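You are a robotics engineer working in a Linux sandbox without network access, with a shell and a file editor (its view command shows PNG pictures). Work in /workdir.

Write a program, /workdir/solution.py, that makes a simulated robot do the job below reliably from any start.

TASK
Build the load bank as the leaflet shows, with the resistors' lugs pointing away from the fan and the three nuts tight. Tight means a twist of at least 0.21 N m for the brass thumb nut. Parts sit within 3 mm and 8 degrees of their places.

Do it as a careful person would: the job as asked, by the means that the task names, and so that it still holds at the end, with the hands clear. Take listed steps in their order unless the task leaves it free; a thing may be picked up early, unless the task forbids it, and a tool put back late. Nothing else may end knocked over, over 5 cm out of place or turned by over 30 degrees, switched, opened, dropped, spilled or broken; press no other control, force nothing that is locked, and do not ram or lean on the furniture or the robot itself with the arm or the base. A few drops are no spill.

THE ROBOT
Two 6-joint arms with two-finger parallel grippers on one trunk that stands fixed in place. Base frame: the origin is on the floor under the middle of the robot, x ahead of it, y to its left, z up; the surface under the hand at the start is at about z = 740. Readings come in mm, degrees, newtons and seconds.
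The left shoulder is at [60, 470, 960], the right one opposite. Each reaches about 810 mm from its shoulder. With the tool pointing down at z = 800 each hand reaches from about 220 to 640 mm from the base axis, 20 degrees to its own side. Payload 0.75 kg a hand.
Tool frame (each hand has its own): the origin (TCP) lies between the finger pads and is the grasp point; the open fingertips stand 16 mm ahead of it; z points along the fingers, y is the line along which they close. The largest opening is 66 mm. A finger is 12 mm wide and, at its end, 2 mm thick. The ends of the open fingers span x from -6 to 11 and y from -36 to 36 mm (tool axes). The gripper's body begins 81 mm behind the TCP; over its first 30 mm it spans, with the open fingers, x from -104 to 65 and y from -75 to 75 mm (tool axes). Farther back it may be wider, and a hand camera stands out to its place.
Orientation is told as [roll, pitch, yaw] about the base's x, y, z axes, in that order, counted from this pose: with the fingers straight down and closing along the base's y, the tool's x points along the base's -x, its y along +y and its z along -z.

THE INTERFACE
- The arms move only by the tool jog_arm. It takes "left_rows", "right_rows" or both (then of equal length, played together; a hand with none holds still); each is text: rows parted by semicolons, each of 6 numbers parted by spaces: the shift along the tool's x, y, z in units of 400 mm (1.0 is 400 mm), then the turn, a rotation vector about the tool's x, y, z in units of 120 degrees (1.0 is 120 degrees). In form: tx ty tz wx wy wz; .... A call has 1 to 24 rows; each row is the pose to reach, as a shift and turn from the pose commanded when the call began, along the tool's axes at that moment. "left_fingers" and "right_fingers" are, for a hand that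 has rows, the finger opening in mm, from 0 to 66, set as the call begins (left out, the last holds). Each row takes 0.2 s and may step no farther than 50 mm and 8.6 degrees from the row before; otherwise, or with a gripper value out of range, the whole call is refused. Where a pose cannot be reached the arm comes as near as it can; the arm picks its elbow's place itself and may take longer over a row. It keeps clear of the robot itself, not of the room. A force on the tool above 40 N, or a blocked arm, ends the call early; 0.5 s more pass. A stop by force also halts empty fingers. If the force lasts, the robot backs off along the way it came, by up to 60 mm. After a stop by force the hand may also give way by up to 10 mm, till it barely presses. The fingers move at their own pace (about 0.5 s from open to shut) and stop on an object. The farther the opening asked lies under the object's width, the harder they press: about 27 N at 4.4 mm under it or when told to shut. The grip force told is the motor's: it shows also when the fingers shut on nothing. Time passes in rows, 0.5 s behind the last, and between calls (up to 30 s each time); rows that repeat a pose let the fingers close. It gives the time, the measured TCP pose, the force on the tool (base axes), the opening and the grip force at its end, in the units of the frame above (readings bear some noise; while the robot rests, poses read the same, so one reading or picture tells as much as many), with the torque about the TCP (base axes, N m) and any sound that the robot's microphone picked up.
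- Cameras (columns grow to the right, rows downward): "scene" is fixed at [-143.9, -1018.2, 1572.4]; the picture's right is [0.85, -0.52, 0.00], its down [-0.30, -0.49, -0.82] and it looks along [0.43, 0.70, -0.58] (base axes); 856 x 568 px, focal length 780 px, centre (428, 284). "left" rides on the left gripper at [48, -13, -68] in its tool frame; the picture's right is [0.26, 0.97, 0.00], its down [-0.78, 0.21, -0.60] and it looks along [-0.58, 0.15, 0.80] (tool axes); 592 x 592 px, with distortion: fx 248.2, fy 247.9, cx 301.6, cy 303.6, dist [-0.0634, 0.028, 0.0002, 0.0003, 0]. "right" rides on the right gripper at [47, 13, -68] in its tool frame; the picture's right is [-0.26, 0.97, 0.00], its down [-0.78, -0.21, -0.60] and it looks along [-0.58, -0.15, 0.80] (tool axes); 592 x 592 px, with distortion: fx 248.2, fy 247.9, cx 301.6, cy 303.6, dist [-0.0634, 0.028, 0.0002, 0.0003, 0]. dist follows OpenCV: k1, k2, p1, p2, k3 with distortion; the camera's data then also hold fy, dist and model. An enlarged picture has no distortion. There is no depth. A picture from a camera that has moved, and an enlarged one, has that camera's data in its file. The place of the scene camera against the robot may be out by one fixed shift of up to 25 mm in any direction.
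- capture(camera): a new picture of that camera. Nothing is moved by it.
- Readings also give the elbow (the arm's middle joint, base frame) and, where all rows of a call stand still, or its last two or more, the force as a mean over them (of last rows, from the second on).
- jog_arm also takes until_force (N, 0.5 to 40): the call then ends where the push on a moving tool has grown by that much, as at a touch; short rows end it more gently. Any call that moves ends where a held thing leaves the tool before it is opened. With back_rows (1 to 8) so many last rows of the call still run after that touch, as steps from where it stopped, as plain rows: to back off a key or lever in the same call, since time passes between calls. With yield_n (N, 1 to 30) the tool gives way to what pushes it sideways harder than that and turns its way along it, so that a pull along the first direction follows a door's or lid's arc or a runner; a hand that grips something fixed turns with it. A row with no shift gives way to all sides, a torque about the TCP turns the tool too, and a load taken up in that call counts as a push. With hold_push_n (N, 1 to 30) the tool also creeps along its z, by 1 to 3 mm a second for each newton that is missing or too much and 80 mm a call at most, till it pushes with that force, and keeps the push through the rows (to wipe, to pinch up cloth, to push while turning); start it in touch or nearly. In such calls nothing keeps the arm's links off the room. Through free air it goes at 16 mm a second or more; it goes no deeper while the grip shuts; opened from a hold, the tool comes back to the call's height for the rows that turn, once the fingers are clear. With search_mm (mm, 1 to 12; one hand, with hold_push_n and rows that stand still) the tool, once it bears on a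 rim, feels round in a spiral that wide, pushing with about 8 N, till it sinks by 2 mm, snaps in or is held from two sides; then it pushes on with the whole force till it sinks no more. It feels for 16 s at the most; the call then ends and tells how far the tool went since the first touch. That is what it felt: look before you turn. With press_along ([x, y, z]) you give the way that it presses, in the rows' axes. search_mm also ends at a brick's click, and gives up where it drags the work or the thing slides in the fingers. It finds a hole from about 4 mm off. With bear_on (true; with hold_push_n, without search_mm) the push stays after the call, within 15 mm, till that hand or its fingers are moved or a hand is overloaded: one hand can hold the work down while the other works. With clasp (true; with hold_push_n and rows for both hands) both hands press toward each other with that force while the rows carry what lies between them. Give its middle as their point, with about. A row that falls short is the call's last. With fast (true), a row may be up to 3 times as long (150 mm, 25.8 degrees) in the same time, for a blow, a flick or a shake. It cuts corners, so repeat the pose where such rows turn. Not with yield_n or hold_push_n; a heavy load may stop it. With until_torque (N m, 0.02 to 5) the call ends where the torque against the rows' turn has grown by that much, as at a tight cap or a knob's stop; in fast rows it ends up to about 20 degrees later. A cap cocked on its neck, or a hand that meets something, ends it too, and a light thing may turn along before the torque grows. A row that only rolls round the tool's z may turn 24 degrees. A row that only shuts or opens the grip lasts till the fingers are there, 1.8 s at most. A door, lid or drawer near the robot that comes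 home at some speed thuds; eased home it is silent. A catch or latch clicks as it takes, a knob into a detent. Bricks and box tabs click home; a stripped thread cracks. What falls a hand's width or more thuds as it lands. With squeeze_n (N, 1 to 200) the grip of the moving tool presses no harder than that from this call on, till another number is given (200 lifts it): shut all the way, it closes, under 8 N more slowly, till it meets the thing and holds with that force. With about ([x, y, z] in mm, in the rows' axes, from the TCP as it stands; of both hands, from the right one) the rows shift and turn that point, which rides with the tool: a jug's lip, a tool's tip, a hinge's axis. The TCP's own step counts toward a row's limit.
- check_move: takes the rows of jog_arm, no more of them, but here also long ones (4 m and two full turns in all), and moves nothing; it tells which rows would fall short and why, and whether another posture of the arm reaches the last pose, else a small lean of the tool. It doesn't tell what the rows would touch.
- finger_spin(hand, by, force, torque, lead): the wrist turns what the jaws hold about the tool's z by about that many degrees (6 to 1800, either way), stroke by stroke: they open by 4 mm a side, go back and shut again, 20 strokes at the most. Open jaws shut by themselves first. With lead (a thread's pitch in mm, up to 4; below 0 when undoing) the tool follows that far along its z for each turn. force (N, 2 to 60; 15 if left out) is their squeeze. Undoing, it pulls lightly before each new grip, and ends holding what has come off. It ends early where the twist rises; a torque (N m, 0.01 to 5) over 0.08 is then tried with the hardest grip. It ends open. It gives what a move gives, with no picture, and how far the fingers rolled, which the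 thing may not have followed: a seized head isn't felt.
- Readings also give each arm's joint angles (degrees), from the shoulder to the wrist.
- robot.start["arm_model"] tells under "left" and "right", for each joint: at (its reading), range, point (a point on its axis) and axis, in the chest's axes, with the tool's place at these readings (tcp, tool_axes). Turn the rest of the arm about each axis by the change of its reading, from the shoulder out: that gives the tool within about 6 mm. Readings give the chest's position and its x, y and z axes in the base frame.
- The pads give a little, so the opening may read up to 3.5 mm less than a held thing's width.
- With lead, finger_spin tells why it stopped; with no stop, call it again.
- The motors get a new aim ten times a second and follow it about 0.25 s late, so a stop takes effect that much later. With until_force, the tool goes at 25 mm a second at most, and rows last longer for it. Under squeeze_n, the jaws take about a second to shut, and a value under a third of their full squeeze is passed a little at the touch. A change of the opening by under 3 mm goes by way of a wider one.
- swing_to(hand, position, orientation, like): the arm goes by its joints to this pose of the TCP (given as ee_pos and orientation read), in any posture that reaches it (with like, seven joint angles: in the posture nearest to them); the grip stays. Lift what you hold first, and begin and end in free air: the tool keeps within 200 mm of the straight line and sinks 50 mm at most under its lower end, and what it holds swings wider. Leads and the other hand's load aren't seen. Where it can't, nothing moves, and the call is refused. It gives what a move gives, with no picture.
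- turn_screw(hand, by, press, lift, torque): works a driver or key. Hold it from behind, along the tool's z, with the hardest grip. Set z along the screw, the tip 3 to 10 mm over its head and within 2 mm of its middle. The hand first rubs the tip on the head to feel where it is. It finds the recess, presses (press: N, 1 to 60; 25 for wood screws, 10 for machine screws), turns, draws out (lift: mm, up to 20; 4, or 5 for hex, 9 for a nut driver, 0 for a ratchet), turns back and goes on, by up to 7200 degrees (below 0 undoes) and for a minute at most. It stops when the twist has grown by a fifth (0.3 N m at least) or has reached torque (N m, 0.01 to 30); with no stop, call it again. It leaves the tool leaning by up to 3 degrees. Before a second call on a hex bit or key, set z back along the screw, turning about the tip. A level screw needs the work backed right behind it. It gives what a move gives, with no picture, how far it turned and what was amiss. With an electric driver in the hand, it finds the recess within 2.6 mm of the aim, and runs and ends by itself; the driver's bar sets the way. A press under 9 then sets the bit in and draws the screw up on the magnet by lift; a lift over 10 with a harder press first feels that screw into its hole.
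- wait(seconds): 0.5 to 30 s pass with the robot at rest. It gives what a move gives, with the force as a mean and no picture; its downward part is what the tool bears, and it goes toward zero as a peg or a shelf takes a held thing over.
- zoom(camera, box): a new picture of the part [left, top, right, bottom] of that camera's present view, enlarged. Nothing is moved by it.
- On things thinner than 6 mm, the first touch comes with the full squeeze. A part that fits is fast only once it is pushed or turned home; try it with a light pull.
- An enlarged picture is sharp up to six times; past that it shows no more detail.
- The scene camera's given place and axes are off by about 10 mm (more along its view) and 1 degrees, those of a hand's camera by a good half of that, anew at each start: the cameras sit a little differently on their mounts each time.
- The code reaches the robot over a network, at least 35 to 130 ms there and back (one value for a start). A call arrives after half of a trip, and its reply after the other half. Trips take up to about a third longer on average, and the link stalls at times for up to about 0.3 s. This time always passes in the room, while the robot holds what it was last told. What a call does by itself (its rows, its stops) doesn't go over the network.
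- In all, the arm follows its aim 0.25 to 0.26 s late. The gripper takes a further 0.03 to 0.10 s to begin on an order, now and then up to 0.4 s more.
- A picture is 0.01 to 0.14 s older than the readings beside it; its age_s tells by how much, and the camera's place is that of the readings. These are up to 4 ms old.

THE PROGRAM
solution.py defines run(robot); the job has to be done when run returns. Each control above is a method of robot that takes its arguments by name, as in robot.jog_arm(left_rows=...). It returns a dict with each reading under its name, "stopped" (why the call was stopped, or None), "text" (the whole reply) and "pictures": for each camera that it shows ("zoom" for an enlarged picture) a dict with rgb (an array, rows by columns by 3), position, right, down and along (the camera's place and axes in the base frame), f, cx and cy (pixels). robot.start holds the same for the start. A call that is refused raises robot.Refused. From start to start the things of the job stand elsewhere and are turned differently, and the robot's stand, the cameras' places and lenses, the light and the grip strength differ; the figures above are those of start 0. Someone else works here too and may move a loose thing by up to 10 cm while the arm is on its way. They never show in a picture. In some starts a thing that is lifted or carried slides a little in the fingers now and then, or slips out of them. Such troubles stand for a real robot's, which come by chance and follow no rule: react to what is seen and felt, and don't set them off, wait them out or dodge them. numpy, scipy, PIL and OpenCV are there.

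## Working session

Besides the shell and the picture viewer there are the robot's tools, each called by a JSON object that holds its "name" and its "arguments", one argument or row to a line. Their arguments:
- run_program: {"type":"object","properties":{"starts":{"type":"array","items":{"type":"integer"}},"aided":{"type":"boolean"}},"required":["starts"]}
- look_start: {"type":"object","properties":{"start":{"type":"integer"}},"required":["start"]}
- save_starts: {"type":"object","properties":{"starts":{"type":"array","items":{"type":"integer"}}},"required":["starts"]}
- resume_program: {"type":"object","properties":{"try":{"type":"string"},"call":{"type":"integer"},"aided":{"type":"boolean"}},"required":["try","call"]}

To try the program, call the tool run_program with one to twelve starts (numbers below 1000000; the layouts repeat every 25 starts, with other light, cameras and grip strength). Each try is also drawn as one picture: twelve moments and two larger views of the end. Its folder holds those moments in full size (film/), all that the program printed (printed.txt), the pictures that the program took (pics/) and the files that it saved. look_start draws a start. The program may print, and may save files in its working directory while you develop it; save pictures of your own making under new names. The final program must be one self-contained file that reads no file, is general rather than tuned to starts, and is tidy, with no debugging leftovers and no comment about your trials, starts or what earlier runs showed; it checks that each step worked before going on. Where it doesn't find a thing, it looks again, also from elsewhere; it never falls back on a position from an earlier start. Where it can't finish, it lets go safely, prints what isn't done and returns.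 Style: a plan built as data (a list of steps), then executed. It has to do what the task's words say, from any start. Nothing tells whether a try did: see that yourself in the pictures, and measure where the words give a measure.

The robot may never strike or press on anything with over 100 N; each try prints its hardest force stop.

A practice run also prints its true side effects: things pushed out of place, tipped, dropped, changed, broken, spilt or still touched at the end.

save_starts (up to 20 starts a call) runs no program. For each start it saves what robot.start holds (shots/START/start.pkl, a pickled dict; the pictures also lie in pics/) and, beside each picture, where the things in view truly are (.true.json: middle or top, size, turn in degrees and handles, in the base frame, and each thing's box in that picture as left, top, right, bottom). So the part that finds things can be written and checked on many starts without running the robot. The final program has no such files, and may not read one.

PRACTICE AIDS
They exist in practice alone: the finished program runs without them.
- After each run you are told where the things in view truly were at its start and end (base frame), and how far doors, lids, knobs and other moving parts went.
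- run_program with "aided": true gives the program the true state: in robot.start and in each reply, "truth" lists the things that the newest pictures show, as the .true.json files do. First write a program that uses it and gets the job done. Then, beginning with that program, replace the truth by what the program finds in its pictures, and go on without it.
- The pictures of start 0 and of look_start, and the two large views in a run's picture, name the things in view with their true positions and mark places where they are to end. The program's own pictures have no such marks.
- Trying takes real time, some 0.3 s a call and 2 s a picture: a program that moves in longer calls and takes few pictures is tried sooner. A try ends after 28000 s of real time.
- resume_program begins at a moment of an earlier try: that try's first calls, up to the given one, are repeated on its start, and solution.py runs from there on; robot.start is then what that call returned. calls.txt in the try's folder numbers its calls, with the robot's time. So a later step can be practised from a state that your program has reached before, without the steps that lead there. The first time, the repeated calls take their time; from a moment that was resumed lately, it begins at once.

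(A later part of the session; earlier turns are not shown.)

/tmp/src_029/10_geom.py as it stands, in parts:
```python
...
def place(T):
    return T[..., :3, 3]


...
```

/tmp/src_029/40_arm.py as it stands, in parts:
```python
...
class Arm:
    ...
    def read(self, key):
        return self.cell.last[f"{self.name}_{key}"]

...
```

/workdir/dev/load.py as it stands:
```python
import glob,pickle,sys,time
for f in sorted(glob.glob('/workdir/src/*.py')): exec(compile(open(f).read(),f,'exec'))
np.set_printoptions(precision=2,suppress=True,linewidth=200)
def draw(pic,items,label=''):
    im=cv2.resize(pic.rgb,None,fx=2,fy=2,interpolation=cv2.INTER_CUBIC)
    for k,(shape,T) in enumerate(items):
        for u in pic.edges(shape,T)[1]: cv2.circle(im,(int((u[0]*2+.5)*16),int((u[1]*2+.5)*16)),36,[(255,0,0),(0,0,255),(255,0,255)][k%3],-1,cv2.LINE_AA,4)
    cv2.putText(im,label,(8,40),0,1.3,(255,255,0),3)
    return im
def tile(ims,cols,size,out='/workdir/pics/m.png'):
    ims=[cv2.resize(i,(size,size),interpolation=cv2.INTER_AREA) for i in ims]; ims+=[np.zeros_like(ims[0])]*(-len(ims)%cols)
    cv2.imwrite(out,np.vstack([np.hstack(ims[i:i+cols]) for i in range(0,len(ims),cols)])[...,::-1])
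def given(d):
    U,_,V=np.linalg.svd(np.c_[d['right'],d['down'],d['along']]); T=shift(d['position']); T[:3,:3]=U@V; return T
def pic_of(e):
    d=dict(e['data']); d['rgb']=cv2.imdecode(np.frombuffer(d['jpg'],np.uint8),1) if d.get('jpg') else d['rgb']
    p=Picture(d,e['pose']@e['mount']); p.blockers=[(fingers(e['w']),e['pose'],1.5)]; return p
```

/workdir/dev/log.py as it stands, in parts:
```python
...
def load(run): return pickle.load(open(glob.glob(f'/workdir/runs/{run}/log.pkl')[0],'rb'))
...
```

```bash
cd /workdir; python3 dev/log.py 029_start75 "" 655 690 | cut -c1-220 | head -60; cat dev/logs.py
```

```text
## tie bar over the rods
780 655 r register q0.96 n113 -0.8 0.2 -0.2 -0.1 -0.1 0.0
784 657 r register q1.00 n56 0.4 -0.4 -0.0 -0.1 -0.0 -0.0
786 657 r sight q1.00 -0.0 0.6 0.6 0.1 -0.2 0.2
793 665 r at grasp -0.2 0.4 -0.8 0.1 0.1 -0.0 F[ 2.  1. -1.]
794 666 r shut w33.5 f33.1
797 668 r hold q0.97 -0.2 0.1 0.3 0.2 -0.1 0.0
799 680 - event what=stopped in row 15 (right hand): the held thing left the tool; the commanded pose is now the measured one|
804 685 r register q0.81 n105 0.6 0.0 0.2 0.0 0.1 0.2
806 685 r sight q0.26 -1.1 1.0 -3.0 0.5 -0.5 0.1
807 685 r inspect quality=0.26 count=40.52 miss=[ 1.46 -3.03  0.7 ]
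811 688 r register q0.81 n109 0.2 0.0 -0.2 0.0 0.0 -0.1
813 688 r sight q0.32 -1.5 -1.9 -1.9 -0.6 0.4 0.1
814 688 r inspect quality=0.32 count=48.39 miss=[ 2.4  -1.91  0.69]

import pickle,time,traceback,base64
np.set_printoptions(precision=2,suppress=True,linewidth=200)
TIME_LIMIT=2700
LOG=[]; TAG=['']; CALLS=[0]; _call=Cell.call
def _note(s,kind,arm,**k):
    d=arm.deviation
    if kind=='step':
        again=any(e['kind']=='step' and e['title']==k['title'] for e in LOG); TAG[0]=k['title']; save_state(s,'%02d'%([x.title for x in STEPS].index(k['title'])+3*again if k['title']!=REACH.title else 99),k['title'])
    if kind=='picture': k['data']=dict(k['data'],rgb=None,jpg=cv2.imencode('.jpg',np.asarray(k['data']['rgb'],np.uint8),[1,88,cv2.IMWRITE_JPEG_SAMPLING_FACTOR,cv2.IMWRITE_JPEG_SAMPLING_FACTOR_444])[1].tobytes())
    if kind=='leg': k['things']=[(t.kind.name,t.pose,t.step is not None) for t in s.things]
    LOG.append(dict(kind=kind,tag=TAG[0],h=arm.name,t=s.last['clock'],call=CALLS[0],reading=arm.reading,command=arm.command,mount=arm.mount,w=arm.width,F=arm.read('force'),M=arm.read('wrist_torque'),pose=arm.pose,frame=d.frame,truth=s.last.get('truth') if kind=='picture' else None,**k))
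Cell.note=_note
def _counted(s,control,**k):
    CALLS[0]+=1; r=_call(s,control,**k); t=r.get('text','')
    if r.get('stopped') or 'sound' in t or 'heard' in t: LOG.append(dict(kind='event',tag=TAG[0],h='-',t=r['clock'],call=CALLS[0],what=str(r.get('stopped'))[:160]+'|'+' '.join(l for l in t.split('\n') if 'sound' in l or 'heard' in l)[:90]))
    return r
Cell.call=_counted
def save_state(c,name,title):
    st=dict(bench=BENCH.pose,call=CALLS[0],active=c.active and c.active.name,title=title,tight=c.tight,failures=c.failures,looks=c.looks,in_reach=list(c.in_reach),
      things=[(t.kind.name,t.pose,None if t.step is None else STEPS.index(t.step),t.lugs,t.tints) for t in c.things],
      arms={a.name:dict(dev=dict(a.deviation.__dict__),mount=a.mount,command=a.command,way=a.way,board=a.board,lens={k:v for k,v in c.robot.start['pictures'][a.name].items() if k!='rgb'}) for a in c.arms})
    pickle.dump(st,open('state_%s.pkl'%name,'wb'))
def restore(robot,st):
    CALLS[0]=st['call']
    robot.start['pictures']={h:dict(a['lens'],rgb=np.zeros((592,592,3),np.uint8)) for h,a in st['arms'].items()}
    c=Builder(robot); c.tight,c.failures,c.looks=st['tight'],st['failures'],st['looks']; c.in_reach=dict.fromkeys(st['in_reach']); BENCH.lay(st.get('bench',UPRIGHT))
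    for k,p,s,lugs,tints in st['things']: t=Thing(KINDS[k],p); t.step=None if s is None else STEPS[s]; t.lugs,t.tints=lugs,tints; c.things.append(t)
    for a in c.arms:
        d=st['arms'][a.name]; a.deviation.__dict__.update(d['dev']); a.mount,a.command,a.way,a.board=d['mount'],d['command'],d['way'],d['board']
        if st['active']==a.name: c.active=a
    return c
_run=run
def run(robot):
    try:
        if 'STATE' in globals():
            st=pickle.loads(base64.b64decode(STATE)); c=restore(robot,st); k=[x.title for x in PLAN].index(st['title'])+globals().get('BACK',0)
            try:
                for step in PLAN[k:k+globals().get('COUNT',99)]: c.do(step)
            except Stuck as e: print('stuck',e)
            c.finish()
        else: _run(robot)
    except Exception: print(traceback.format_exc()[-700:])
    finally:
        pickle.dump(LOG,open('log.pkl','wb'))
        print('steps',[int(e['t']) for e in LOG if e['kind']=='step'],'legs',sum(e['kind']=='leg' for e in LOG),'events',[(int(e['t']),e['what'][:14]+e['what'][e['what'].index('|'):][:22]) for e in LOG if e['kind']=='event'][:8],'nuts',[round(float(e['best']),2) for e in LOG if e['kind']=='nut done'])
```

```bash
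cd /workdir; python3 dev/log.py 029_start47 step,register,leg,"nut done",spot,shut,event 1300 2700 | cut -c1-150 | awk 'NR<=70'
```

```text
## nut tight on the middle rod
1494 1514 r nut done best=0.44 gap=0.15
## nut tight on the right rod
1495 1514 r step title=nut tight on the right rod
1496 1514 r leg nut c2.7 [-110.  258.    0.][45. 45.] seat
1500 1517 r register q0.55 n42 -3.7 0.9 -0.0 -0.1 0.0 0.2
1504 1517 r spot [-186.5  335. ]
1506 1517 r spot [-229.   262.5]
1508 1517 r spot [-229.  335.]
1510 1517 r spot [-189.   287.5]
1512 1517 r spot [-229.  230.]
1514 1517 r spot [-229.  300.]
1520 1530 l register q1.00 n24 0.3 -0.0 0.2 0.0 -0.1 -0.0
1523 1530 r leg nut c2.6 [-108.  258.    1.][46. 45.] seat
1529 1539 r register q0.57 n43 -3.5 1.1 0.0 -0.1 0.0 0.2
1531 1539 r spot [-186.5  330. ]
1533 1539 r spot [-229.  260.]
1535 1539 r spot [-189.   282.5]
1537 1539 r spot [-74.  277.5]
1539 1539 r spot [-229.  345.]
1541 1539 r spot [-229.   227.5]
1543 1539 r spot [-229.   307.5]
1547 1545 r register q0.73 n22 5.0 -0.1 2.2 -0.3 0.2 -1.2
1550 1545 l leg nut c2.8 [-95. 260.   0.][7. 8.][-150.   95.    0.]
1556 1555 l register q0.70 n46 0.8 0.4 0.4 -0.0 0.0 -0.0
1564 1565 r register q0.71 n20 5.1 0.1 2.3 -0.3 0.3 -1.2
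1567 1565 l leg nut c2.8 [-95. 260.   0.][7. 8.][-150.   95.    0.]
1573 1575 l register q0.75 n38 -0.1 0.3 -0.1 -0.0 0.1 -0.0
1577 1578 l register q1.00 n23 0.1 0.3 0.3 0.0 -0.0 -0.0
1580 1578 r leg nut c2.7 [-108.  257.    1.][45. 45.] seat
1586 1586 r register q0.56 n42 -3.5 1.2 0.0 -0.1 0.0 0.2
1588 1586 r spot [-186.5  327.5]
1590 1586 r spot [-229.   262.5]
1592 1586 r spot [-229.  325.]
1594 1586 r spot [-186.5  285. ]
1596 1586 r spot [-74.  277.5]
1598 1586 r spot [-229.   227.5]
1600 1586 r spot [-229.  295.]
1602 1586 r spot [-221.5  352.5]
1604 1586 r spot [-189.   257.5]
1608 1594 r register q0.72 n21 5.3 -0.1 2.3 -0.3 0.2 -1.3
1611 1594 l leg nut c2.8 [-95. 260.   1.][7. 8.][-150.   95.    0.]
1617 1604 l register q0.75 n39 -0.1 0.3 -0.2 -0.0 0.1 -0.1
1621 1607 l register q1.00 n23 0.0 0.1 0.1 0.0 -0.0 0.0
1624 1607 r leg nut c2.7 [-108.  256.    2.][45. 45.] seat
1630 1616 r register q0.56 n44 -0.6 1.0 -0.2 -0.0 0.3 0.2
1632 1616 r spot [-186.5  330. ]
1634 1616 r spot [-229.  260.]
1636 1616 r spot [-189.   282.5]
1638 1616 r spot [-229.   317.5]
1640 1616 r spot [-74.  277.5]
1642 1616 r spot [-229.  225.]
1644 1616 r spot [-224.  350.]
1648 1622 r register q0.71 n20 5.2 -0.0 2.1 -0.3 0.3 -1.3
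1651 1622 l leg nut c2.8 [-96. 260.  -0.][7. 8.][-150.   95.    0.]
1657 1633 l register q0.70 n46 -0.7 -0.3 -0.7 0.2 -0.1 -0.1
1661 1635 l register q1.00 n30 0.3 0.2 0.1 0.0 0.0 -0.1
1664 1635 r leg nut c2.7 [-108.  257.    2.][45. 45.] seat
1670 1644 r register q0.58 n45 -0.7 0.8 -0.3 -0.0 0.3 0.3
1672 1644 r spot [-186.5  330. ]
1674 1644 r spot [-229.   262.5]
1676 1644 r spot [-189.   282.5]
1678 1644 r spot [-74.  277.5]
1680 1644 r spot [-229.   317.5]
1682 1644 r spot [-229.  230.]
1684 1644 r spot [-224.  350.]
1688 1650 r register q0.71 n20 5.3 0.1 2.4 -0.3 0.3 -1.3
1691 1650 l leg nut c2.8 [-95. 260.   1.][7. 8.][-150.   95.    0.]
1697 1660 l register q0.70 n46 0.0 -0.2 0.1 0.0 -0.0 0.0
1705 1670 r register q0.64 n18 4.9 0.0 2.1 -0.3 0.3 -1.2
```

```bash
cd /workdir; python3 dev/log.py 029_start75 follow,travel,hold,event,leg 650 683 | cut -c1-220 | head -30; sed -n 1,400p runs/029_start75/calls.txt | grep -n -E "^ *(3[0-9][0-9]) " | head -0; python3 - <<'E'
exec(open('/workdir/dev/log.py').read().split("if __name__")[0])
L=load('029_start75')
for i in range(794,803):
    e=L[i]; print(i,e['kind'],e['call'],e['t'], None if 'pose' not in e else place(e['pose']).round(), e.get('room'), e.get('level'))
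E
tail -5 runs/029_start75/calls.txt | cut -c1-200; cat src/35_survey.py
```

```text
## tie bar over the rods
776 651 l follow -251.9 627.4 324.7 F[10. -3.  4.] w43.6
777 651 r travel room=22.0 level=7
778 655 r follow -151.5 -41.3 165.7 F[-8. -7.  1.] w65.8
781 655 r travel room=22.0 level=10
782 657 r follow -135.3 -15.3 63.3 F[3. 0. 6.] w49.9
787 660 r follow -135.5 -14.0 40.6 F[0. 0. 5.] w49.9
788 661 r follow -134.2 -15.3 19.8 F[ 1. -0.  5.] w49.9
795 668 r follow -135.1 -15.0 61.3 F[  1.  -1. -11.] w33.5
797 668 r hold q0.97 -0.2 0.1 0.3 0.2 -0.1 0.0
798 668 r travel room=22.0 level=13
799 680 - event what=stopped in row 15 (right hand): the held thing left the tool; the commanded pose is now the measured one|
800 682 r follow -16.0 5.2 209.7 F[-0. -1. -7.] w0.0
801 682 r travel room=30.0 level=7
794 shut 447 666.2 [-135.  -14.   18.] None None
795 follow 448 668.5 [-135.  -15.   61.] None None
796 picture 449 668.5 [-135.  -15.   61.] None None
797 hold 449 668.5 [-135.  -15.   61.] None None
798 travel 449 668.5 [-135.  -15.   61.] 22.0 13
799 event 451 679.8 None None None
800 follow 453 682.3 [-16.   5. 210.] None None
801 travel 453 682.3 [-16.   5. 210.] 30.0 7
802 follow 454 685.0 [-30. -17. 261.] None None
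855 1348.1 s zoom
856 1348.4 s zoom
857 1349.3 s zoom
858 1350.6 s zoom
859 1354.8 s jog_arm


# ======================================================================================
# Finding things: colours in plan views tell where to look closely.
# ======================================================================================

def step_up(x, low, high):
    return np.clip((x - low) / (high - low), 0, 1)


def plan_grid(xs, ys, z, pitch):
    x, y = np.meshgrid(np.arange(*xs, pitch), np.arange(*ys, pitch), indexing="ij")
    return np.stack([x, y, np.full(x.shape, float(z))], -1)


def visible(picture, points):
    return picture.shows(points.reshape(-1, 3), 1).reshape(points.shape[:-1])


def log_colours(picture, points):
    return np.log(sample(picture.rgb, picture.project(points)) + 4.0)


def board_colour(picture, points):
    """The logarithm of the commonest pale green that the picture shows at the points."""
    colours = log_colours(picture, points[visible(picture, points)])
    red, green, blue = colours.T
    colours = colours[(red - blue < 0.24) & (2 * green - red - blue > 0.11) & (green > 4.2)]
    return np.median(colours, 0) if len(colours) > 200 else None


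def find_kit(picture):
    """The kit's rough pose: a pale green board, with a hole in it where the base stands."""
    pitch = 5.0
    grid = plan_grid((0, 1000), (-900, 900), 752, pitch)
    colour = board_colour(picture, grid)
    if colour is None:
        return None
    board = 1 - step_up(np.ptp(log_colours(picture, grid) - colour, axis=-1), 0.09, 0.18)
    evidence = ((board - 0.5) * visible(picture, grid)).astype(np.float32)
    best = -np.inf, None
    patch = plan_grid((-300, 301), (-480, 481), 0, pitch)
    for yaw in range(-24, 25, 3):
        local = apply(turn(Z, -yaw), patch)
        local[..., 2] = 0
        edge = BOARD.hulls[0].distance(local + (0, 0, -4))
        plate = (np.abs(local[..., 0]) < 65) & (np.abs(local[..., 1]) < 105)
        kernel = np.where(plate, -2, np.where(edge < 0, 1, np.where(edge < 40, -2, 0)))
        scores = cv2.filter2D(evidence, -1, kernel.astype(np.float32), borderType=cv2.BORDER_CONSTANT)
        index = np.unravel_index(np.argmax(scores), scores.shape)
        if scores[index] > best[0]:
            best = scores[index], shift(grid[index] - 4 * Z) @ turn(Z, yaw)
    return best[1] if best[0] > 1500 else None


def floor_height(points):
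    """Height of the table, board, plate or bar rest that lies under each point."""
    height = np.full(points.shape[:-1], TABLE)
    for hull in [BOARD.hulls[0], BASE.hulls[0], *PEGS.hulls[-2:]]:
        plan = (points if hull is BASE.hulls[0] else BENCH.local(points))[..., :2]
        inside = np.all((plan > hull.low[:2]) & (plan < hull.high[:2]), -1)
        height[inside] = hull.high[2]
    return height


def grounded(shape, T, eye):
    """The pose moved along the line of sight until the shape rests on what is under it."""
    for _ in range(3):
        points = apply(T, shape.points)
        ray = apply(T, shape.middle) - eye
        T = shift(ray * (floor_height(points) - points[:, 2]).max() / ray[2]) @ T
    return T


def spun(pose, yaws):
    return list(turn(Z, np.array(yaws, float)) @ pose)


def ways_to_lie(kind, spot):
    """The turns in which a part may lie at a spot: (shape to look for, turns, slack in tilt)."""
    if kind.name == "tie bar":
        return [(BAR, spun(UPRIGHT, range(0, 180, 6)), 1.5)]
    if kind.name == "fan":
        return [(FAN, spun(kind.rests[0], range(0, 180, 10)), 1.5), (FAN, spun(kind.rests[1], range(0, 90, 10)), 2)]
    if kind.name == "resistor":
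        return [(TUBE, [UPRIGHT], 1.5), (TUBE, spun(kind.rests[1], range(0, 180, 10)), 4)]
    ways = [(kind.shape, [rest], 1.5) for rest in kind.rests[:2]]
    ways.append((kind.shape, spun(kind.rests[2], range(0, 360, 20)), 12))
    for hull in BENCH.board.hulls[0], BASE.hulls[0]:
        sides = hull.planes[np.abs(hull.planes[:, 2]) < 0.5]
        beyond = sides[:, :3] @ spot + sides[:, 3]
        if abs(beyond.max()) < 26:
            hinge = np.cross(Z, sides[np.argmax(beyond), :3])
            ways += [(kind.shape, [turn(Z, yaw) @ turn(hinge, tilt) @ rest for tilt in (16, 27, 39, 52)
                                   for yaw in (0, -25, 25)], 10) for rest in kind.rests[:2]]
    return ways


class PlanView:
    """A picture laid out on the bench: where it shows neither bare ground nor a known thing."""

    PITCH, CORNER = 2.5, np.array([-229.0, -520.0])

    def __init__(self, picture, board):
        self.picture, self.board = picture, board
        self.grid = plan_grid((self.CORNER[0], 250), (self.CORNER[1], 521), 0, self.PITCH)
        self.seen = visible(picture, self.grid) & (angle_between(picture.eye - self.grid, Z) < 56)
        depth = BENCH.local(self.grid)[..., 0]
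        self.seen &= ~self.shadow(RODS_ALONE, UPRIGHT, 1) & (depth > self.CORNER[0] - 1)
        colours = log_colours(picture, self.grid)
        plate, board = (self.shadow(hull.corners) for hull in (BASE.hulls[0], BENCH.board.hulls[0]))
        pegs = self.shadow(PEGS, BENCH.pose, 1)
        self.odd = np.ones(plate.shape, np.float32)
        for ground, tolerance in ((~board, 0.15), (board & ~plate, 0.055), (plate, 0.12)):
            near = cv2.dilate(ground.astype(np.uint8), np.ones((5, 5))) > 0
            if (ground & self.seen).sum() < 150:
                self.seen &= ~near
                continue
            off = colours - np.median(colours[ground & self.seen], 0)
            light = off.mean(-1)
            odd = np.max([step_up(np.ptp(off, axis=-1), tolerance, 2 * tolerance),
                          step_up(-light, 0.55, 0.8), step_up(light, 0.3, 0.5)], 0)
            self.odd[near] = np.minimum(self.odd, odd)[near]
            self.seen &= ~(pegs & near & (light < -0.2) & (off[..., 0] - off[..., 1] < 0.6))
        self.leaflet = depth > 178
        self.odd[self.leaflet] *= 0.7
        self.fresh = cv2.morphologyEx(self.odd * (self.seen & ~self.leaflet), cv2.MORPH_OPEN, np.ones((4, 4)))

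    def shadow(self, shape, T=None, grow=0):
        """The cells that a shape in a pose hides, or the hull of some points."""
        mask, eye = np.zeros(self.grid.shape[:2], np.uint8), self.picture.eye
        for points in [shape] if T is None else [apply(T, hull.corners) for hull in shape.hulls]:
            ground = eye[:2] + (points - eye)[:, :2] * eye[2] / np.maximum(eye[2] - points[:, 2:], 5)
            cells = ((ground - self.CORNER) / self.PITCH).round().astype(np.int32)[:, ::-1]
            cv2.fillConvexPoly(mask, cv2.convexHull(cells), 1)
        return cv2.dilate(mask, np.ones((2 * grow + 1,) * 2)) > 0

    def presence(self, thing):
        """How plainly something stands where the thing's top should be; None if out of view."""
        corners = thing.corners
        if thing.shape is RESISTOR and thing.pose[2, 2] > 0.9:
            corners = corners[corners[:, 2] > corners[:, 2].max() - 4]
        top = self.shadow(corners)
        seen = top & self.seen & ~self.leaflet
        return self.odd[seen].mean() if seen.sum() > max(60, 0.6 * top.sum()) else None

    def cover(self, thing):
        self.seen &= ~self.shadow(thing.shape, thing.pose, 2)

    def index(self, spot):
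        return tuple(((spot[:2] - self.CORNER) / self.PITCH).round().astype(int))

    def next_spot(self, centre, radius):
        """The middle of the plainest patch within a radius that is not yet accounted for."""
        patches = cv2.GaussianBlur(self.fresh * self.seen, (0, 0), 8 / self.PITCH)
        patches[norm(self.grid[..., :2] - centre[:2], axis=-1) > radius] = 0
        index = np.unravel_index(np.argmax(patches), patches.shape)
        if patches[index] < 0.33:
            return None
        self.fresh[norm(self.grid - self.grid[index], axis=-1) < 20] = 0
        return self.grid[index]

    def lay(self, shape, T, spot):
        """Slides a turned shape about over a spot. Gives the mean evidence under it where that
        is best (below nought for bare ground), and its pose there."""
        eye, evidence = self.picture.eye, np.pad((1.6 * self.odd - 0.6) * self.seen, 100)
        T, score = shift(spot - apply(T, shape.middle)) @ T, -1
        for _ in range(1 + (shape.radius > 25)):
            T = grounded(shape, T, eye)
            cells = np.argwhere(self.shadow(apply(T, shape.corners)))
            if len(cells) < 20:
                return -1, T
            cells = cells[np.linspace(0, len(cells) - 1, min(len(cells), 170)).astype(int)]
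            steps = np.clip(self.index(spot) - cells, -99, 99)
            under = cells + steps[:, None] + 100
            scores = evidence[under[..., 0], under[..., 1]].mean(1)
            score, step = scores.max(), steps[np.argmax(scores)]
            T = shift(*step * self.PITCH * (1 - apply(T, shape.middle)[2] / eye[2]), 0) @ T
        return score, grounded(shape, T, eye)

    def guesses(self, kind, spot):
        """For each way in which a kind of part fits the patch at a spot: shape, poses, slack."""
        found, eye = [], self.picture.eye
        for shape, turns, slack in ways_to_lie(kind, spot):
            laid = sorted((self.lay(shape, T, spot) for T in turns), key=lambda option: -option[0])
            poses = [T for score, T in laid[:8 if shape.radius > 25 else 18] if score > 0.4 - 0.2 * (shape is BUSH)]
            if shape is TUBE and len(turns) == 1:  # a standing tube mirrors the board; its end shows
                poses += [grounded(shape, shift(spot + (eye - spot) * z / eye[2] - z * Z), eye) for z in (90, 60, 30)]
            if poses:
                found.append((shape, poses, slack))
        return found


def fit_resting(picture, shape, guesses, slack, reach):
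    """The best fit of a shape that rests on the ground near one of the guessed poses."""
    prior = information(8, 8, 1.5 + slack / 12, slack, slack, 12)
    best = Fit(guesses[0])
    for _, T in scan(picture, shape, guesses, reach, reach / 12)[:3]:
        T = grounded(shape, T, picture.eye)
        best = max(best, fit_shape([(picture, shape)], T, T, prior, (4,) + FINE), key=lambda fit: fit.quality)
    return best


def right_way_up(picture, kind, fit, doubt=0):
    """The fit of a part; a bush or nut is turned over if that fits better by more than a doubt."""
    if kind.name not in ("bush", "nut"):
        return fit
    middle = FLANGE / 2 if kind.name == "bush" else (HUB + NUT_HEIGHT) / 2
    same, other = (fit_shape([(picture, kind.shape)], T, T, information(2, 2, 3, 4, 4, 4))
                   for T in (fit.pose, fit.pose @ about(middle * Z, turn(X, 180))))
    return other if other.merit > same.merit + doubt else fit


def looks_like(kind, picture, T, board, known=False):
    """Whether the colours inside a fitted outline, against the board's, suit the kind. A nut
    that is known already may also look white, as in a lamp's glare, and a known bush dark."""
    points = apply(T, 0.8 * kind.shape.points + 0.2 * kind.shape.middle)
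    seen = picture.shows(points)
    if seen.mean() < 0.55:
        return False
    colours = log_colours(picture, points[seen]) - board
    warmth, light = colours[:, 0] - colours[:, 2], np.median(colours.mean(1))
    if known and kind.name == "nut" and light > 0.1:
        return True
    return {"tie bar": np.median(colours[:, 0] - colours[:, 1]) > 0.7,
            "fan": light < -0.15 and np.percentile(warmth, 85) < 0.35,
            "bush": light > -0.5 - 0.3 * known and np.percentile(warmth, 70) < 0.32,
            "nut": np.percentile(warmth, 85) > (0.7 if light < 0.1 else 0.33)
            and np.median(colours[:, 0] - colours[:, 1]) < 0.85}.get(kind.name, True)


def identify(view, picture, spot):
    """The part that a close picture shows at a spot of the plan view, or None."""
    for names in ("tie bar", "resistor", "fan"), ("bush", "nut"):
        found = []
        for kind in (KINDS[name] for name in names):
            for shape, poses, slack in view.guesses(kind, spot):
                fit = fit_resting(picture, shape, poses, slack, 18 if shape.radius > 25 else 12)
                if fit.quality > kind.plain and fit.count > 45 and looks_like(kind, picture, fit.pose, view.board):
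                    found.append((fit.quality - kind.plain - 0.05 * (slack > 3), kind, fit))
        if found:
            _, kind, fit = max(found, key=lambda option: option[0])
            pose = right_way_up(picture, kind, fit).pose
            if kind.name == "resistor" and pose[2, 2] < 0.5 and np.dot(pose[:2, 2], spot[:2]) < 0:
                pose = pose @ about(kind.shape.middle * Z, turn(X, 180))  # it most likely toppled outward
            return Thing(kind, levelled(kind, grounded(kind.shape, pose, picture.eye)))
    return None


def levelled(kind, T):
    """The pose, set straight about the part's middle if it is nearly one of its rests."""
    for rest in kind.rests:
        if angle_between(T[2, :3], rest[2, :3]) < 6:
            return about(apply(T, kind.shape.middle), swing(T[:3, :3] @ rest[2, :3], Z)) @ T
    return T


def find_lugs(picture, T):
    """A tube's pose turned about its axis to where the lugs and their brass screws show, and by
    how much that is plainer than any other turn (two for each lug that is beyond doubt)."""
    yaws, eye = np.arange(0, 360, 4.0), apply(inv(T), picture.eye)
    colours = np.log(cv2.GaussianBlur(picture.rgb, (0, 0), 0.35 * picture.scale(place(T))) + 6.0)
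    yellow = (colours[..., :2].min(-1) - colours[..., 2]).astype(np.float32)
    near, far = (apply(picture.pose, points) - picture.eye for points in (
        np.r_[ring_points(1.4, 0, 8), ring_points(0.6, 0, 4)], ring_points(5, 0, 16)))
    scores = np.zeros(len(yaws))
    for z in LUG_Z:
        screws = apply(turn(Z, yaws), [(SCREW_X, side * 1.7, z) for side in (-1, 1)])
        screws = screws[np.arange(len(yaws)), np.argmin(norm(screws - eye, axis=2), 1)]
        seen = picture.shows(apply(T, screws)) & ~TUBE.hides(screws, eye, 2)
        inner, outer = (np.percentile(sample(yellow, picture.project(apply(T, screws)[:, None] + ring)), 75, 1)
                        for ring in (near, far))
        scores += seen * (2.5 * step_up(np.minimum(inner - outer, inner - 0.2), 0.05, 0.45) - 1)
    fits = []
    for _ in range(3):
        k = np.argmax(scores)
        U = T @ turn(Z, yaws[k])
        M = both(U).T
        fit = fit_shape([(picture, LUGS)], U, U, M.T @ information(0.3, 0.3, 0.5, 0.1, 0.1, 6) @ M)
        yaw = heading((inv(T) @ fit.pose)[:3, 0])
        fits.append((scores[k] + 1.5 * (fit.quality - 0.45) * step_up(fit.count, 0, 12), T @ turn(Z, yaw)))
        scores[np.abs(wrap(yaws - yaws[k])) < 26] = -9
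    (first, best), (second, _), _ = sorted(fits, key=lambda option: -option[0])
    return best, first - max(second, 0)


def tube_redness(picture, T):
    """Red against green on the side of a tube that faces the camera, and how squarely it does."""
    eye = apply(inv(T), picture.eye) - (0, 0, TUBE_HEIGHT / 2)
    turns = turn(Z, heading(eye) + np.linspace(-35, 35, 8))
    points = apply(T @ turns, [(16, 0, z) for z in range(20, 71, 5)]).reshape(-1, 3)
    seen = picture.shows(points)
    if seen.mean() < 0.5:
        return 0.0, 0.0
    colours = log_colours(picture, points[seen])
    return np.median(colours[:, 0] - colours[:, 1]), norm(unit(eye)[:2])
```

```bash
cd /workdir; for s in 83 42; do echo "== $s"; python3 dev/log.py 029_start$s "leg,hold,led in,inspect,event,descend" 0 2700 | awk '/^##/{p=($0~/resistor/)} p' | cut -c1-130 | head -48; done
```

```text
== 83
## green resistor on the left rod
414 347 l leg resistor c3.3 [-114.  331.    0.][30. 30.][-150.   80.    0.]
437 370 l hold q0.76 -0.0 0.1 1.5 0.0 -0.5 0.0
443 375 l hold q0.75 0.1 0.0 -0.0 -0.0 0.1 0.1
446 379 l descend 0.5 0.4 3.5 0.3 0.1 -0.0 F[-7. 16.  9.]
449 382 r leg resistor c0.2 [-149.   80.    0.][15. 15.] seat
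469 402 r hold q0.74 -0.1 0.3 1.9 -0.3 0.2 -0.1
475 410 r hold q0.58 0.1 -0.0 0.1 0.1 0.1 0.3
487 419 r hold q0.57 0.1 0.4 -0.3 -0.2 -0.1 -0.2
491 420 r hold q0.56 -0.1 -0.2 -0.1 0.3 0.0 0.7
492 420 r led in beside=2.52 depth=8.54 turned=4.58
494 423 r descend 0.3 0.6 -2.3 -0.1 0.0 0.3 F[4. 3. 5.]
496 425 r descend -0.7 0.3 -0.4 -0.2 0.2 0.1 F[3. 3. 5.]
498 427 r descend -0.1 -0.2 -0.5 -0.1 0.2 0.2 F[4. 4. 5.]
500 429 r descend 0.7 -0.2 2.0 -0.1 0.1 -0.1 F[0. 1. 7.]
502 429 r hold q0.49 0.1 0.0 -0.4 0.1 -0.2 0.3
509 436 r inspect quality=0.76 count=145.76 miss=[0.29 1.62 3.49]
## brown resistor on the middle rod
511 436 r leg resistor c0.0 [  52. -259.    0.][7. 8.] seat
529 449 r hold q0.58 -0.6 0.3 -0.2 -0.1 -0.4 0.5
535 454 r hold q0.59 0.1 -0.1 0.0 0.1 0.1 0.7
543 460 r hold q0.62 1.6 0.6 -1.4 -0.3 0.5 -0.2
549 462 r hold q0.67 0.1 -0.0 0.8 0.0 0.4 0.1
561 470 r hold q0.70 0.1 -0.1 0.1 0.0 0.2 0.2
565 471 r hold q0.72 -0.0 0.0 -0.2 0.0 -0.1 -0.1
566 471 r led in beside=2.17 depth=8.36 turned=2.01
568 474 r descend 0.2 0.6 -0.9 0.1 0.1 -0.0 F[18. 14.  0.]
570 476 r descend 0.2 -0.5 -0.7 -0.1 -0.1 0.1 F[4. 3. 5.]
572 478 r descend 0.5 -0.7 -0.5 -0.2 -0.1 0.0 F[4. 3. 4.]
578 483 r descend 1.1 0.2 2.1 0.0 -0.3 0.1 F[ 7.  6. 11.]
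580 483 r hold q0.70 0.5 -0.4 0.3 0.3 0.5 0.2
587 490 r inspect quality=0.74 count=131.11 miss=[ 1.33 -0.01  0.31]
594 492 r inspect quality=0.72 count=127.43 miss=[2.07 0.73 0.67]
601 494 r inspect quality=0.77 count=142.55 miss=[1.08 1.39 0.96]
## black resistor on the right rod
603 494 r leg resistor c0.1 [-181.  239.    0.][15. 15.] seat
621 507 r hold q0.61 -0.8 0.2 1.2 -0.1 -0.1 0.2
627 512 r hold q0.64 0.0 0.1 -0.2 -0.3 -0.0 -0.8
644 525 r hold q0.69 -0.1 0.1 0.1 -0.5 -0.1 -1.5
648 526 r hold q0.64 0.2 -0.1 -0.3 -0.1 0.0 -0.4
649 526 r led in beside=2.81 depth=6.66 turned=3.1
651 529 r descend 0.2 0.0 -0.8 0.0 0.4 0.1 F[2. 2. 6.]
653 531 r descend 0.4 0.5 0.1 0.0 0.2 0.1 F[4. 1. 5.]
655 533 r descend -0.5 0.5 -0.4 -0.1 0.0 0.1 F[4. 0. 5.]
657 535 r descend 0.2 1.2 2.0 0.0 0.1 0.3 F[2. 2. 8.]
659 535 r hold q0.58 0.1 -0.1 0.2 -0.0 0.1 -0.2
666 541 r inspect quality=0.77 count=141.51 miss=[1.3  0.04 5.1 ]
== 42
## green resistor on the left rod
351 318 r leg resistor c1.0 [  6. 287.   0.][30. 30.] seat
391 340 r hold q0.72 -2.7 0.6 1.9 -0.0 -0.4 0.9
397 347 r hold q0.67 0.2 0.3 -0.1 -0.5 0.1 -0.5
407 354 r hold q0.67 0.3 -0.1 0.4 0.7 0.0 1.2
411 355 r hold q0.68 0.0 0.0 -0.0 0.0 0.0 0.0
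412 355 r led in beside=2.11 depth=8.82 turned=2.71
414 358 r descend 0.9 -0.4 -0.9 -0.3 -0.2 0.0 F[4. 1. 3.]
416 360 r descend -0.4 -1.3 -3.1 -0.3 -0.2 0.1 F[2. 1. 3.]
418 362 r descend -0.6 -1.4 -3.6 -0.2 -0.2 0.1 F[2. 2. 4.]
421 365 r descend -0.1 -0.5 1.7 -0.1 -0.0 -0.3 F[-1. -2.  8.]
423 365 r hold q0.72 -0.1 0.2 0.1 -0.0 -0.1 0.2
430 370 r inspect quality=0.77 count=133.44 miss=[0.37 0.94 6.36]
437 379 r inspect quality=0.89 count=112.95 miss=[0.62 0.56 0.81]
## brown resistor on the middle rod
439 379 r leg resistor c0.0 [ -84. -356.    0.][0. 0.] seat
457 394 r hold q0.58 -0.4 -0.5 1.2 0.2 0.0 1.1
463 400 r hold q0.58 1.2 0.6 -0.0 -0.4 0.6 -0.2
471 405 r hold q0.62 0.4 0.5 -0.2 -0.3 0.2 -0.2
475 406 r hold q0.65 -0.0 0.1 -0.1 -0.1 -0.1 -0.7
476 406 r led in beside=2.14 depth=9.0 turned=2.4
478 409 r descend -0.8 -0.8 -0.5 -0.1 0.1 -0.1 F[9. 5. 0.]
480 411 r descend 0.2 -0.5 -1.4 0.0 0.3 -0.0 F[2. 2. 5.]
482 414 r descend -0.8 -0.2 -1.3 -0.1 0.2 0.4 F[2. 1. 4.]
486 417 r descend -0.1 -0.6 1.9 -0.1 0.0 0.2 F[ 2.  2. 10.]
488 417 r hold q0.57 0.0 -0.0 0.2 -0.1 0.1 -0.6
495 423 r inspect quality=0.75 count=146.52 miss=[0.79 1.54 1.33]
## black resistor on the right rod
497 423 r leg resistor c0.0 [-192.  267.    0.][0. 0.] seat
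519 440 r hold q0.60 -0.1 -0.6 -0.0 0.5 -0.1 0.2
525 445 r hold q0.58 0.1 -0.0 -1.2 0.2 -0.4 0.1
536 453 r hold q0.67 0.0 -0.1 0.2 0.1 0.0 -0.7
540 455 r hold q0.59 -0.2 0.2 0.8 -0.3 0.3 0.5
541 455 r led in beside=2.22 depth=7.86 turned=6.6
543 457 r descend -0.0 -0.8 -1.1 -0.2 0.2 0.2 F[ 1. -0.  5.]
545 459 r descend -1.1 -0.5 -1.7 -0.1 0.4 -0.1 F[1. 0. 3.]
547 462 r descend -0.9 0.2 -3.1 -0.0 0.3 -0.2 F[ 3. -0.  4.]
551 465 r descend -0.2 -0.2 1.5 0.2 0.0 -0.1 F[ 4.  1. 12.]
553 465 r hold q0.72 0.4 -0.2 -0.0 0.0 0.3 0.4
560 470 r inspect quality=0.8 count=139.2 miss=[ 0.31 -0.27  4.11]
```

```bash
cd /workdir; cat src/50_plan.py; ls runs/029_start83; cat runs/029_start83/printed.txt | cut -c1-300
```

```text
# ======================================================================================
# Planning: which hand takes a part how, and whether it has to be set down on the way.
# ======================================================================================

def gap(shape, T, other, U):
    """Distance between two shapes in their poses, as far as it is under 30 mm."""
    least = 30.0
    for a, b, M in ((shape, other, inv(T) @ U), (other, shape, inv(U) @ T)):
        points = apply(M, b.points)
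        points = points[np.all((points > a.low - least) & (points < a.high + least), 1)]
        if len(points):
            least = min(least, a.distance(points).min())
    return least


class Space:
    """What stands in the way of an arm, leaving out some things."""

    def __init__(self, things, without=()):
        self.solids = [(BASE, UPRIGHT), (PEGS, BENCH.pose)] + [
            (thing.shape, thing.pose) for thing in things if thing not in without]

    def around(self, shape, T, skip=0):
        middle = apply(T, shape.middle)
        return min([gap(shape, T, other, U) for other, U in self.solids[skip:]
                    if norm(apply(U, other.middle) - middle) < shape.radius + other.radius + 30] + [30])

    def room(self, arm, T, width, q):
        """Clearance of the hand and forearm; the fingertips may come nearer to the ground."""
        hand = hand_shape(round(width), arm.camera_y)
        frames = links(arm.name, q)
        forearm = inv(arm.deviation.frame) @ frames[3]
        ground = ROOM.distance(BENCH.local(np.r_[apply(T, hand.corners), apply(forearm, FOREARM_SHAPE.corners)]))
        own = gap(hand, frames[-1], PLATFORM, UPRIGHT) - 8 if place(frames[-1])[0] < 470 else 30
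        return min(self.around(hand, T), self.around(FOREARM_SHAPE, forearm), 2 + 4 * ground.min(), own)


def lean_of(T):
    return angle_between(T[..., :3, 2], -Z)


class Station:
    """A pose in which a part is taken or left, and how high the hand goes straight up from it."""

    def __init__(self, pose, rise=45.0, cost=0.0, margin=16, seat=False):
        self.pose, self.rise, self.cost, self.margin, self.seat = pose, rise, cost, margin, seat


class Leg:
    """One carry: an arm takes a thing with one of its kind's grasps and brings it to a station."""

    def __init__(self, arm, thing, grasp, station, opening, cost):
        self.arm, self.thing, self.station, self.opening, self.cost = arm, thing, station, opening, cost
        self.index, self.grasp, self.width = grasp, thing.kind.grasps[grasp], thing.kind.widths[grasp]


class Planner:
    """Finds the cheapest chain of carries that brings a thing to one of the goal stations."""

    CARRY = 2.5

    def __init__(self, arms, things, thing, failures=()):
        self.arms, self.thing, self.kind, self.failures = list(arms), thing, thing.kind, failures
        self.space = Space(things, [thing])

    def estimate(self, stations):
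        """Costs by station, arm and grasp, as far as reach and posture tell them, and a key
        for each station and grasp that is the same where the hand's way is the same."""
        poses, rises = np.array([s.pose for s in stations]), np.array([s.rise for s in stations])
        down = -np.einsum("si,gi->sg", poses[:, 2, :3], self.kind.grasps[:, :3, 2])
        skew = np.abs(np.einsum("si,gi->sg", poses[:, 2, :3], self.kind.grasps[:, :3, 1]))
        s, g = np.nonzero((down > np.cos(np.radians(68))) & (skew < 0.2) & self.kind.usable)
        tools = poses[s] @ self.kind.grasps[g]
        marks = np.c_[place(tools), 50 * tools[:, :3, 0], 50 * tools[:, :3, 2], rises[s], self.kind.widths[g]]
        _, some, key = np.unique((marks + 0.13).round() @ np.sqrt(np.arange(2, 13) ** 2 + 1),
                                 return_index=True, return_inverse=True)
        keys = np.full(down.shape, -1)
        keys[s, g] = key
        common = (np.square(lean_of(tools) / 55) + 4 * skew[s, g] + self.kind.costs[g] / 2
                  + np.array([station.cost for station in stations])[s])
        if self.kind.shape is BAR:  # seen end on, the bar cannot be lined up with the rods
            flat = angle_between(tools[:, :3, :3] @ TO_FINGERS, -Z)
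            common += np.square(np.maximum(flat - 52, 0) / 12) * np.array([station.seat for station in stations])[s]
        for failed in self.failures:
            apart = norm(place(tools) - place(failed), axis=1) + 0.7 * norm(rotvec(tools @ inv(failed)), axis=1)
            common += 1.5 * np.exp(-np.square(apart / 25))
        ends = tools[some], shift(np.outer(rises[s][some], Z)) @ tools[some]
        costs = np.full((len(stations), len(self.arms), len(self.kind.grasps)), np.inf, np.float32)
        for a, arm in enumerate(self.arms):
            low, high = (strain(joint_angles(arm.name, arm.deviation.frame @ T)) for T in ends)
            costs[s, a, g] = common + np.maximum(low, high)[key]
        return costs, keys

    def surcharge(self, station, arm, g):
        """What a closer look adds to the estimate (infinite where the hand has no room), and
        how far the fingers may open there."""
        heights = np.linspace(0, station.rise, int(station.rise / 16) + 2)
        tools = shift(np.outer(heights, Z)) @ station.pose @ self.kind.grasps[g]
        qs = arm.joints(tools)
        best = np.inf, OPEN
        for margin in sorted({station.margin, 8}, reverse=True):
            opening, room = min(OPEN, self.kind.widths[g] + margin), 30 * np.isfinite(strain(qs)).all()
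            for T, q in zip(tools, qs):
                room = min(room, self.space.room(arm, T, opening, q)) if room > 2 else room
            if room > 2 and best[0] > 0.4:
                cost = 0.4 * (margin < station.margin) + 1.2 * step_up(-room, -10, -2) ** 2
                best = min(best, (cost, opening))
        return best

    def solve(self, goals, stops=(), limit=np.inf):
        """The first leg of the best chain that costs less than the limit, or None."""
        stations = [Station(self.thing.pose, self.thing.rise), *goals, *stops]
        (costs, keys), openings = self.estimate(stations), {}
        for _ in range(2500):
            total, chain = self.best_chain(costs, 1 + len(goals))
            if total >= limit:
                break
            fresh = [(s, a, g) for s, a, g in chain if (keys[s, g], a) not in openings]
            if not fresh:
                (_, a, g), (s, _, _) = chain[:2]
                return Leg(self.arms[a], self.thing, g, stations[s], openings[keys[0, g], a], total)
            for s, a, g in fresh:
                if (keys[s, g], a) not in openings:
                    extra, openings[keys[s, g], a] = self.surcharge(stations[s], self.arms[a], g)
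                    costs[:, a][keys == keys[s, g]] += extra
                    if np.isinf(extra):
                        break
        return None

    def best_chain(self, costs, first):
        """Cost and nodes (station, arm, grasp) of the best chain with up to two stops."""
        flat = costs.reshape(len(costs), -1)
        goals, stops = flat[1:first], flat[first:]
        to_go = [goals.min(0)]
        at_stop = []
        for _ in range(2 if len(stops) else 0):
            at_stop.append((stops + to_go[-1]).min(1) + self.CARRY)
            to_go.append((stops + at_stop[-1][:, None]).min(0))
        totals = flat[0] + np.array(to_go)
        level, hold = np.unravel_index(np.argmin(totals), totals.shape)
        total, nodes = totals[level, hold], [(0, hold)]
        for k in reversed(range(level)):
            stop = np.argmin(stops[:, hold] + at_stop[k])
            nodes.append((first + stop, hold))
            hold = np.argmin(stops[stop] + to_go[k])
            nodes.append((first + stop, hold))
        nodes.append((1 + np.argmin(goals[:, hold]), hold))
        return total, [(s, *divmod(hold, costs.shape[2])) for s, hold in nodes]

    def free_spots(self, count):
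        """Open places on the board, well apart, the roomiest and most central first."""
        grid = apply(BENCH.pose, plan_grid((-150, 101), (-340, 341), 0, 15).reshape(-1, 3))
        solid = np.concatenate([apply(T, shape.points) for shape, T in self.space.solids])
        need = self.kind.shape.radius * (self.kind.name == "tie bar") + 30
        distance = np.array([(norm(solid[:, :2] - p[:2], axis=1) - 0.2 * solid[:, 2]).min() for p in grid])
        middle = place(inv(self.arms[0].deviation.frame) @ shift(360, 0, 750))
        worth = np.minimum(distance - min(need, 50), 25) - norm(grid - middle, axis=1) / 12
        spots = []
        for k in np.argsort(-worth):
            if distance[k] > 24 and all(norm(grid[k] - p) > 75 for p in spots):
                spots.append(grid[k])
        return spots[:count]

    def stops(self, rests, count):
        """Stations at which the thing can be set down to be taken anew."""
        found = []
        for spot, rest, yaw in itertools.product(self.free_spots(count), rests, range(0, 360, 30)):
            pose = shift(spot) @ turn(Z, yaw) @ rest
            corners = BENCH.local(apply(pose, self.kind.shape.corners))
            room = self.space.around(self.kind.shape, pose)
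            if room > 10 and corners[:, 0].min() > BOARD_X[0] - 15:
                found.append(Station(pose, cost=0.3 * (1 - room / 30) + (lean_of(rest) % 180 > 1)))
        return found

    def level_rests(self, *poses):
        """The rests that need little or no turning over from one of the poses."""
        angles = [min(angle_between(rest[2, :3], T[2, :3]) for T in poses) for rest in self.kind.rests]
        return [rest for rest, angle in zip(self.kind.rests, angles) if angle <= max(30, min(angles))]

    def aside(self, avoid=()):
        """A carry that takes the thing out of the way, to a place well off some points."""
        stops = [stop for stop in self.stops(self.level_rests(self.thing.pose), 10)
                 if all(norm((place(stop.pose) - point)[:2]) > 110 for point in avoid)]
        return self.solve(stops) if stops else None

    def drop_off(self, leg):
        """A station at which the thing can be left as the leg's hand holds it, or None."""
        stops = self.stops(self.kind.rests, 6)
        costs = self.estimate(stops)[0][:, self.arms.index(leg.arm), leg.index] if stops else []
        return next((stops[k] for k in np.argsort(costs) if np.isfinite(costs[k])
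                     and self.surcharge(stops[k], leg.arm, leg.index)[0] < 1), None)

    def plan(self, goals):
        direct = self.solve(goals)
        if direct is not None and direct.cost < self.CARRY + 1:
            return direct
        limit = np.inf if direct is None else direct.cost
        level = self.level_rests(self.thing.pose, goals[0].pose)
        return (self.solve(goals, self.stops(level, 5), limit) or direct
                or self.solve(goals, self.stops(self.kind.rests, 8)))
calls.txt
film
film.png
log.pkl
printed.txt
solution.py
state_00.pkl
state_01.pkl
state_02.pkl
state_03.pkl
state_04.pkl
state_05.pkl
state_06.pkl
state_07.pkl
state_08.pkl
state_09.pkl
state_10.pkl
state_11.pkl
state_12.pkl
state_13.pkl
state_14.pkl
state_15.pkl
state_99.pkl
The load bank is built and its nuts are tight.
steps [72, 72, 117, 175, 259, 347, 435, 494, 541, 582, 620, 653, 731, 935, 1106, 1288, 1305] legs 18 events [] nuts [0.33, 0.32, 0.36, 0.32, 0.31]
```

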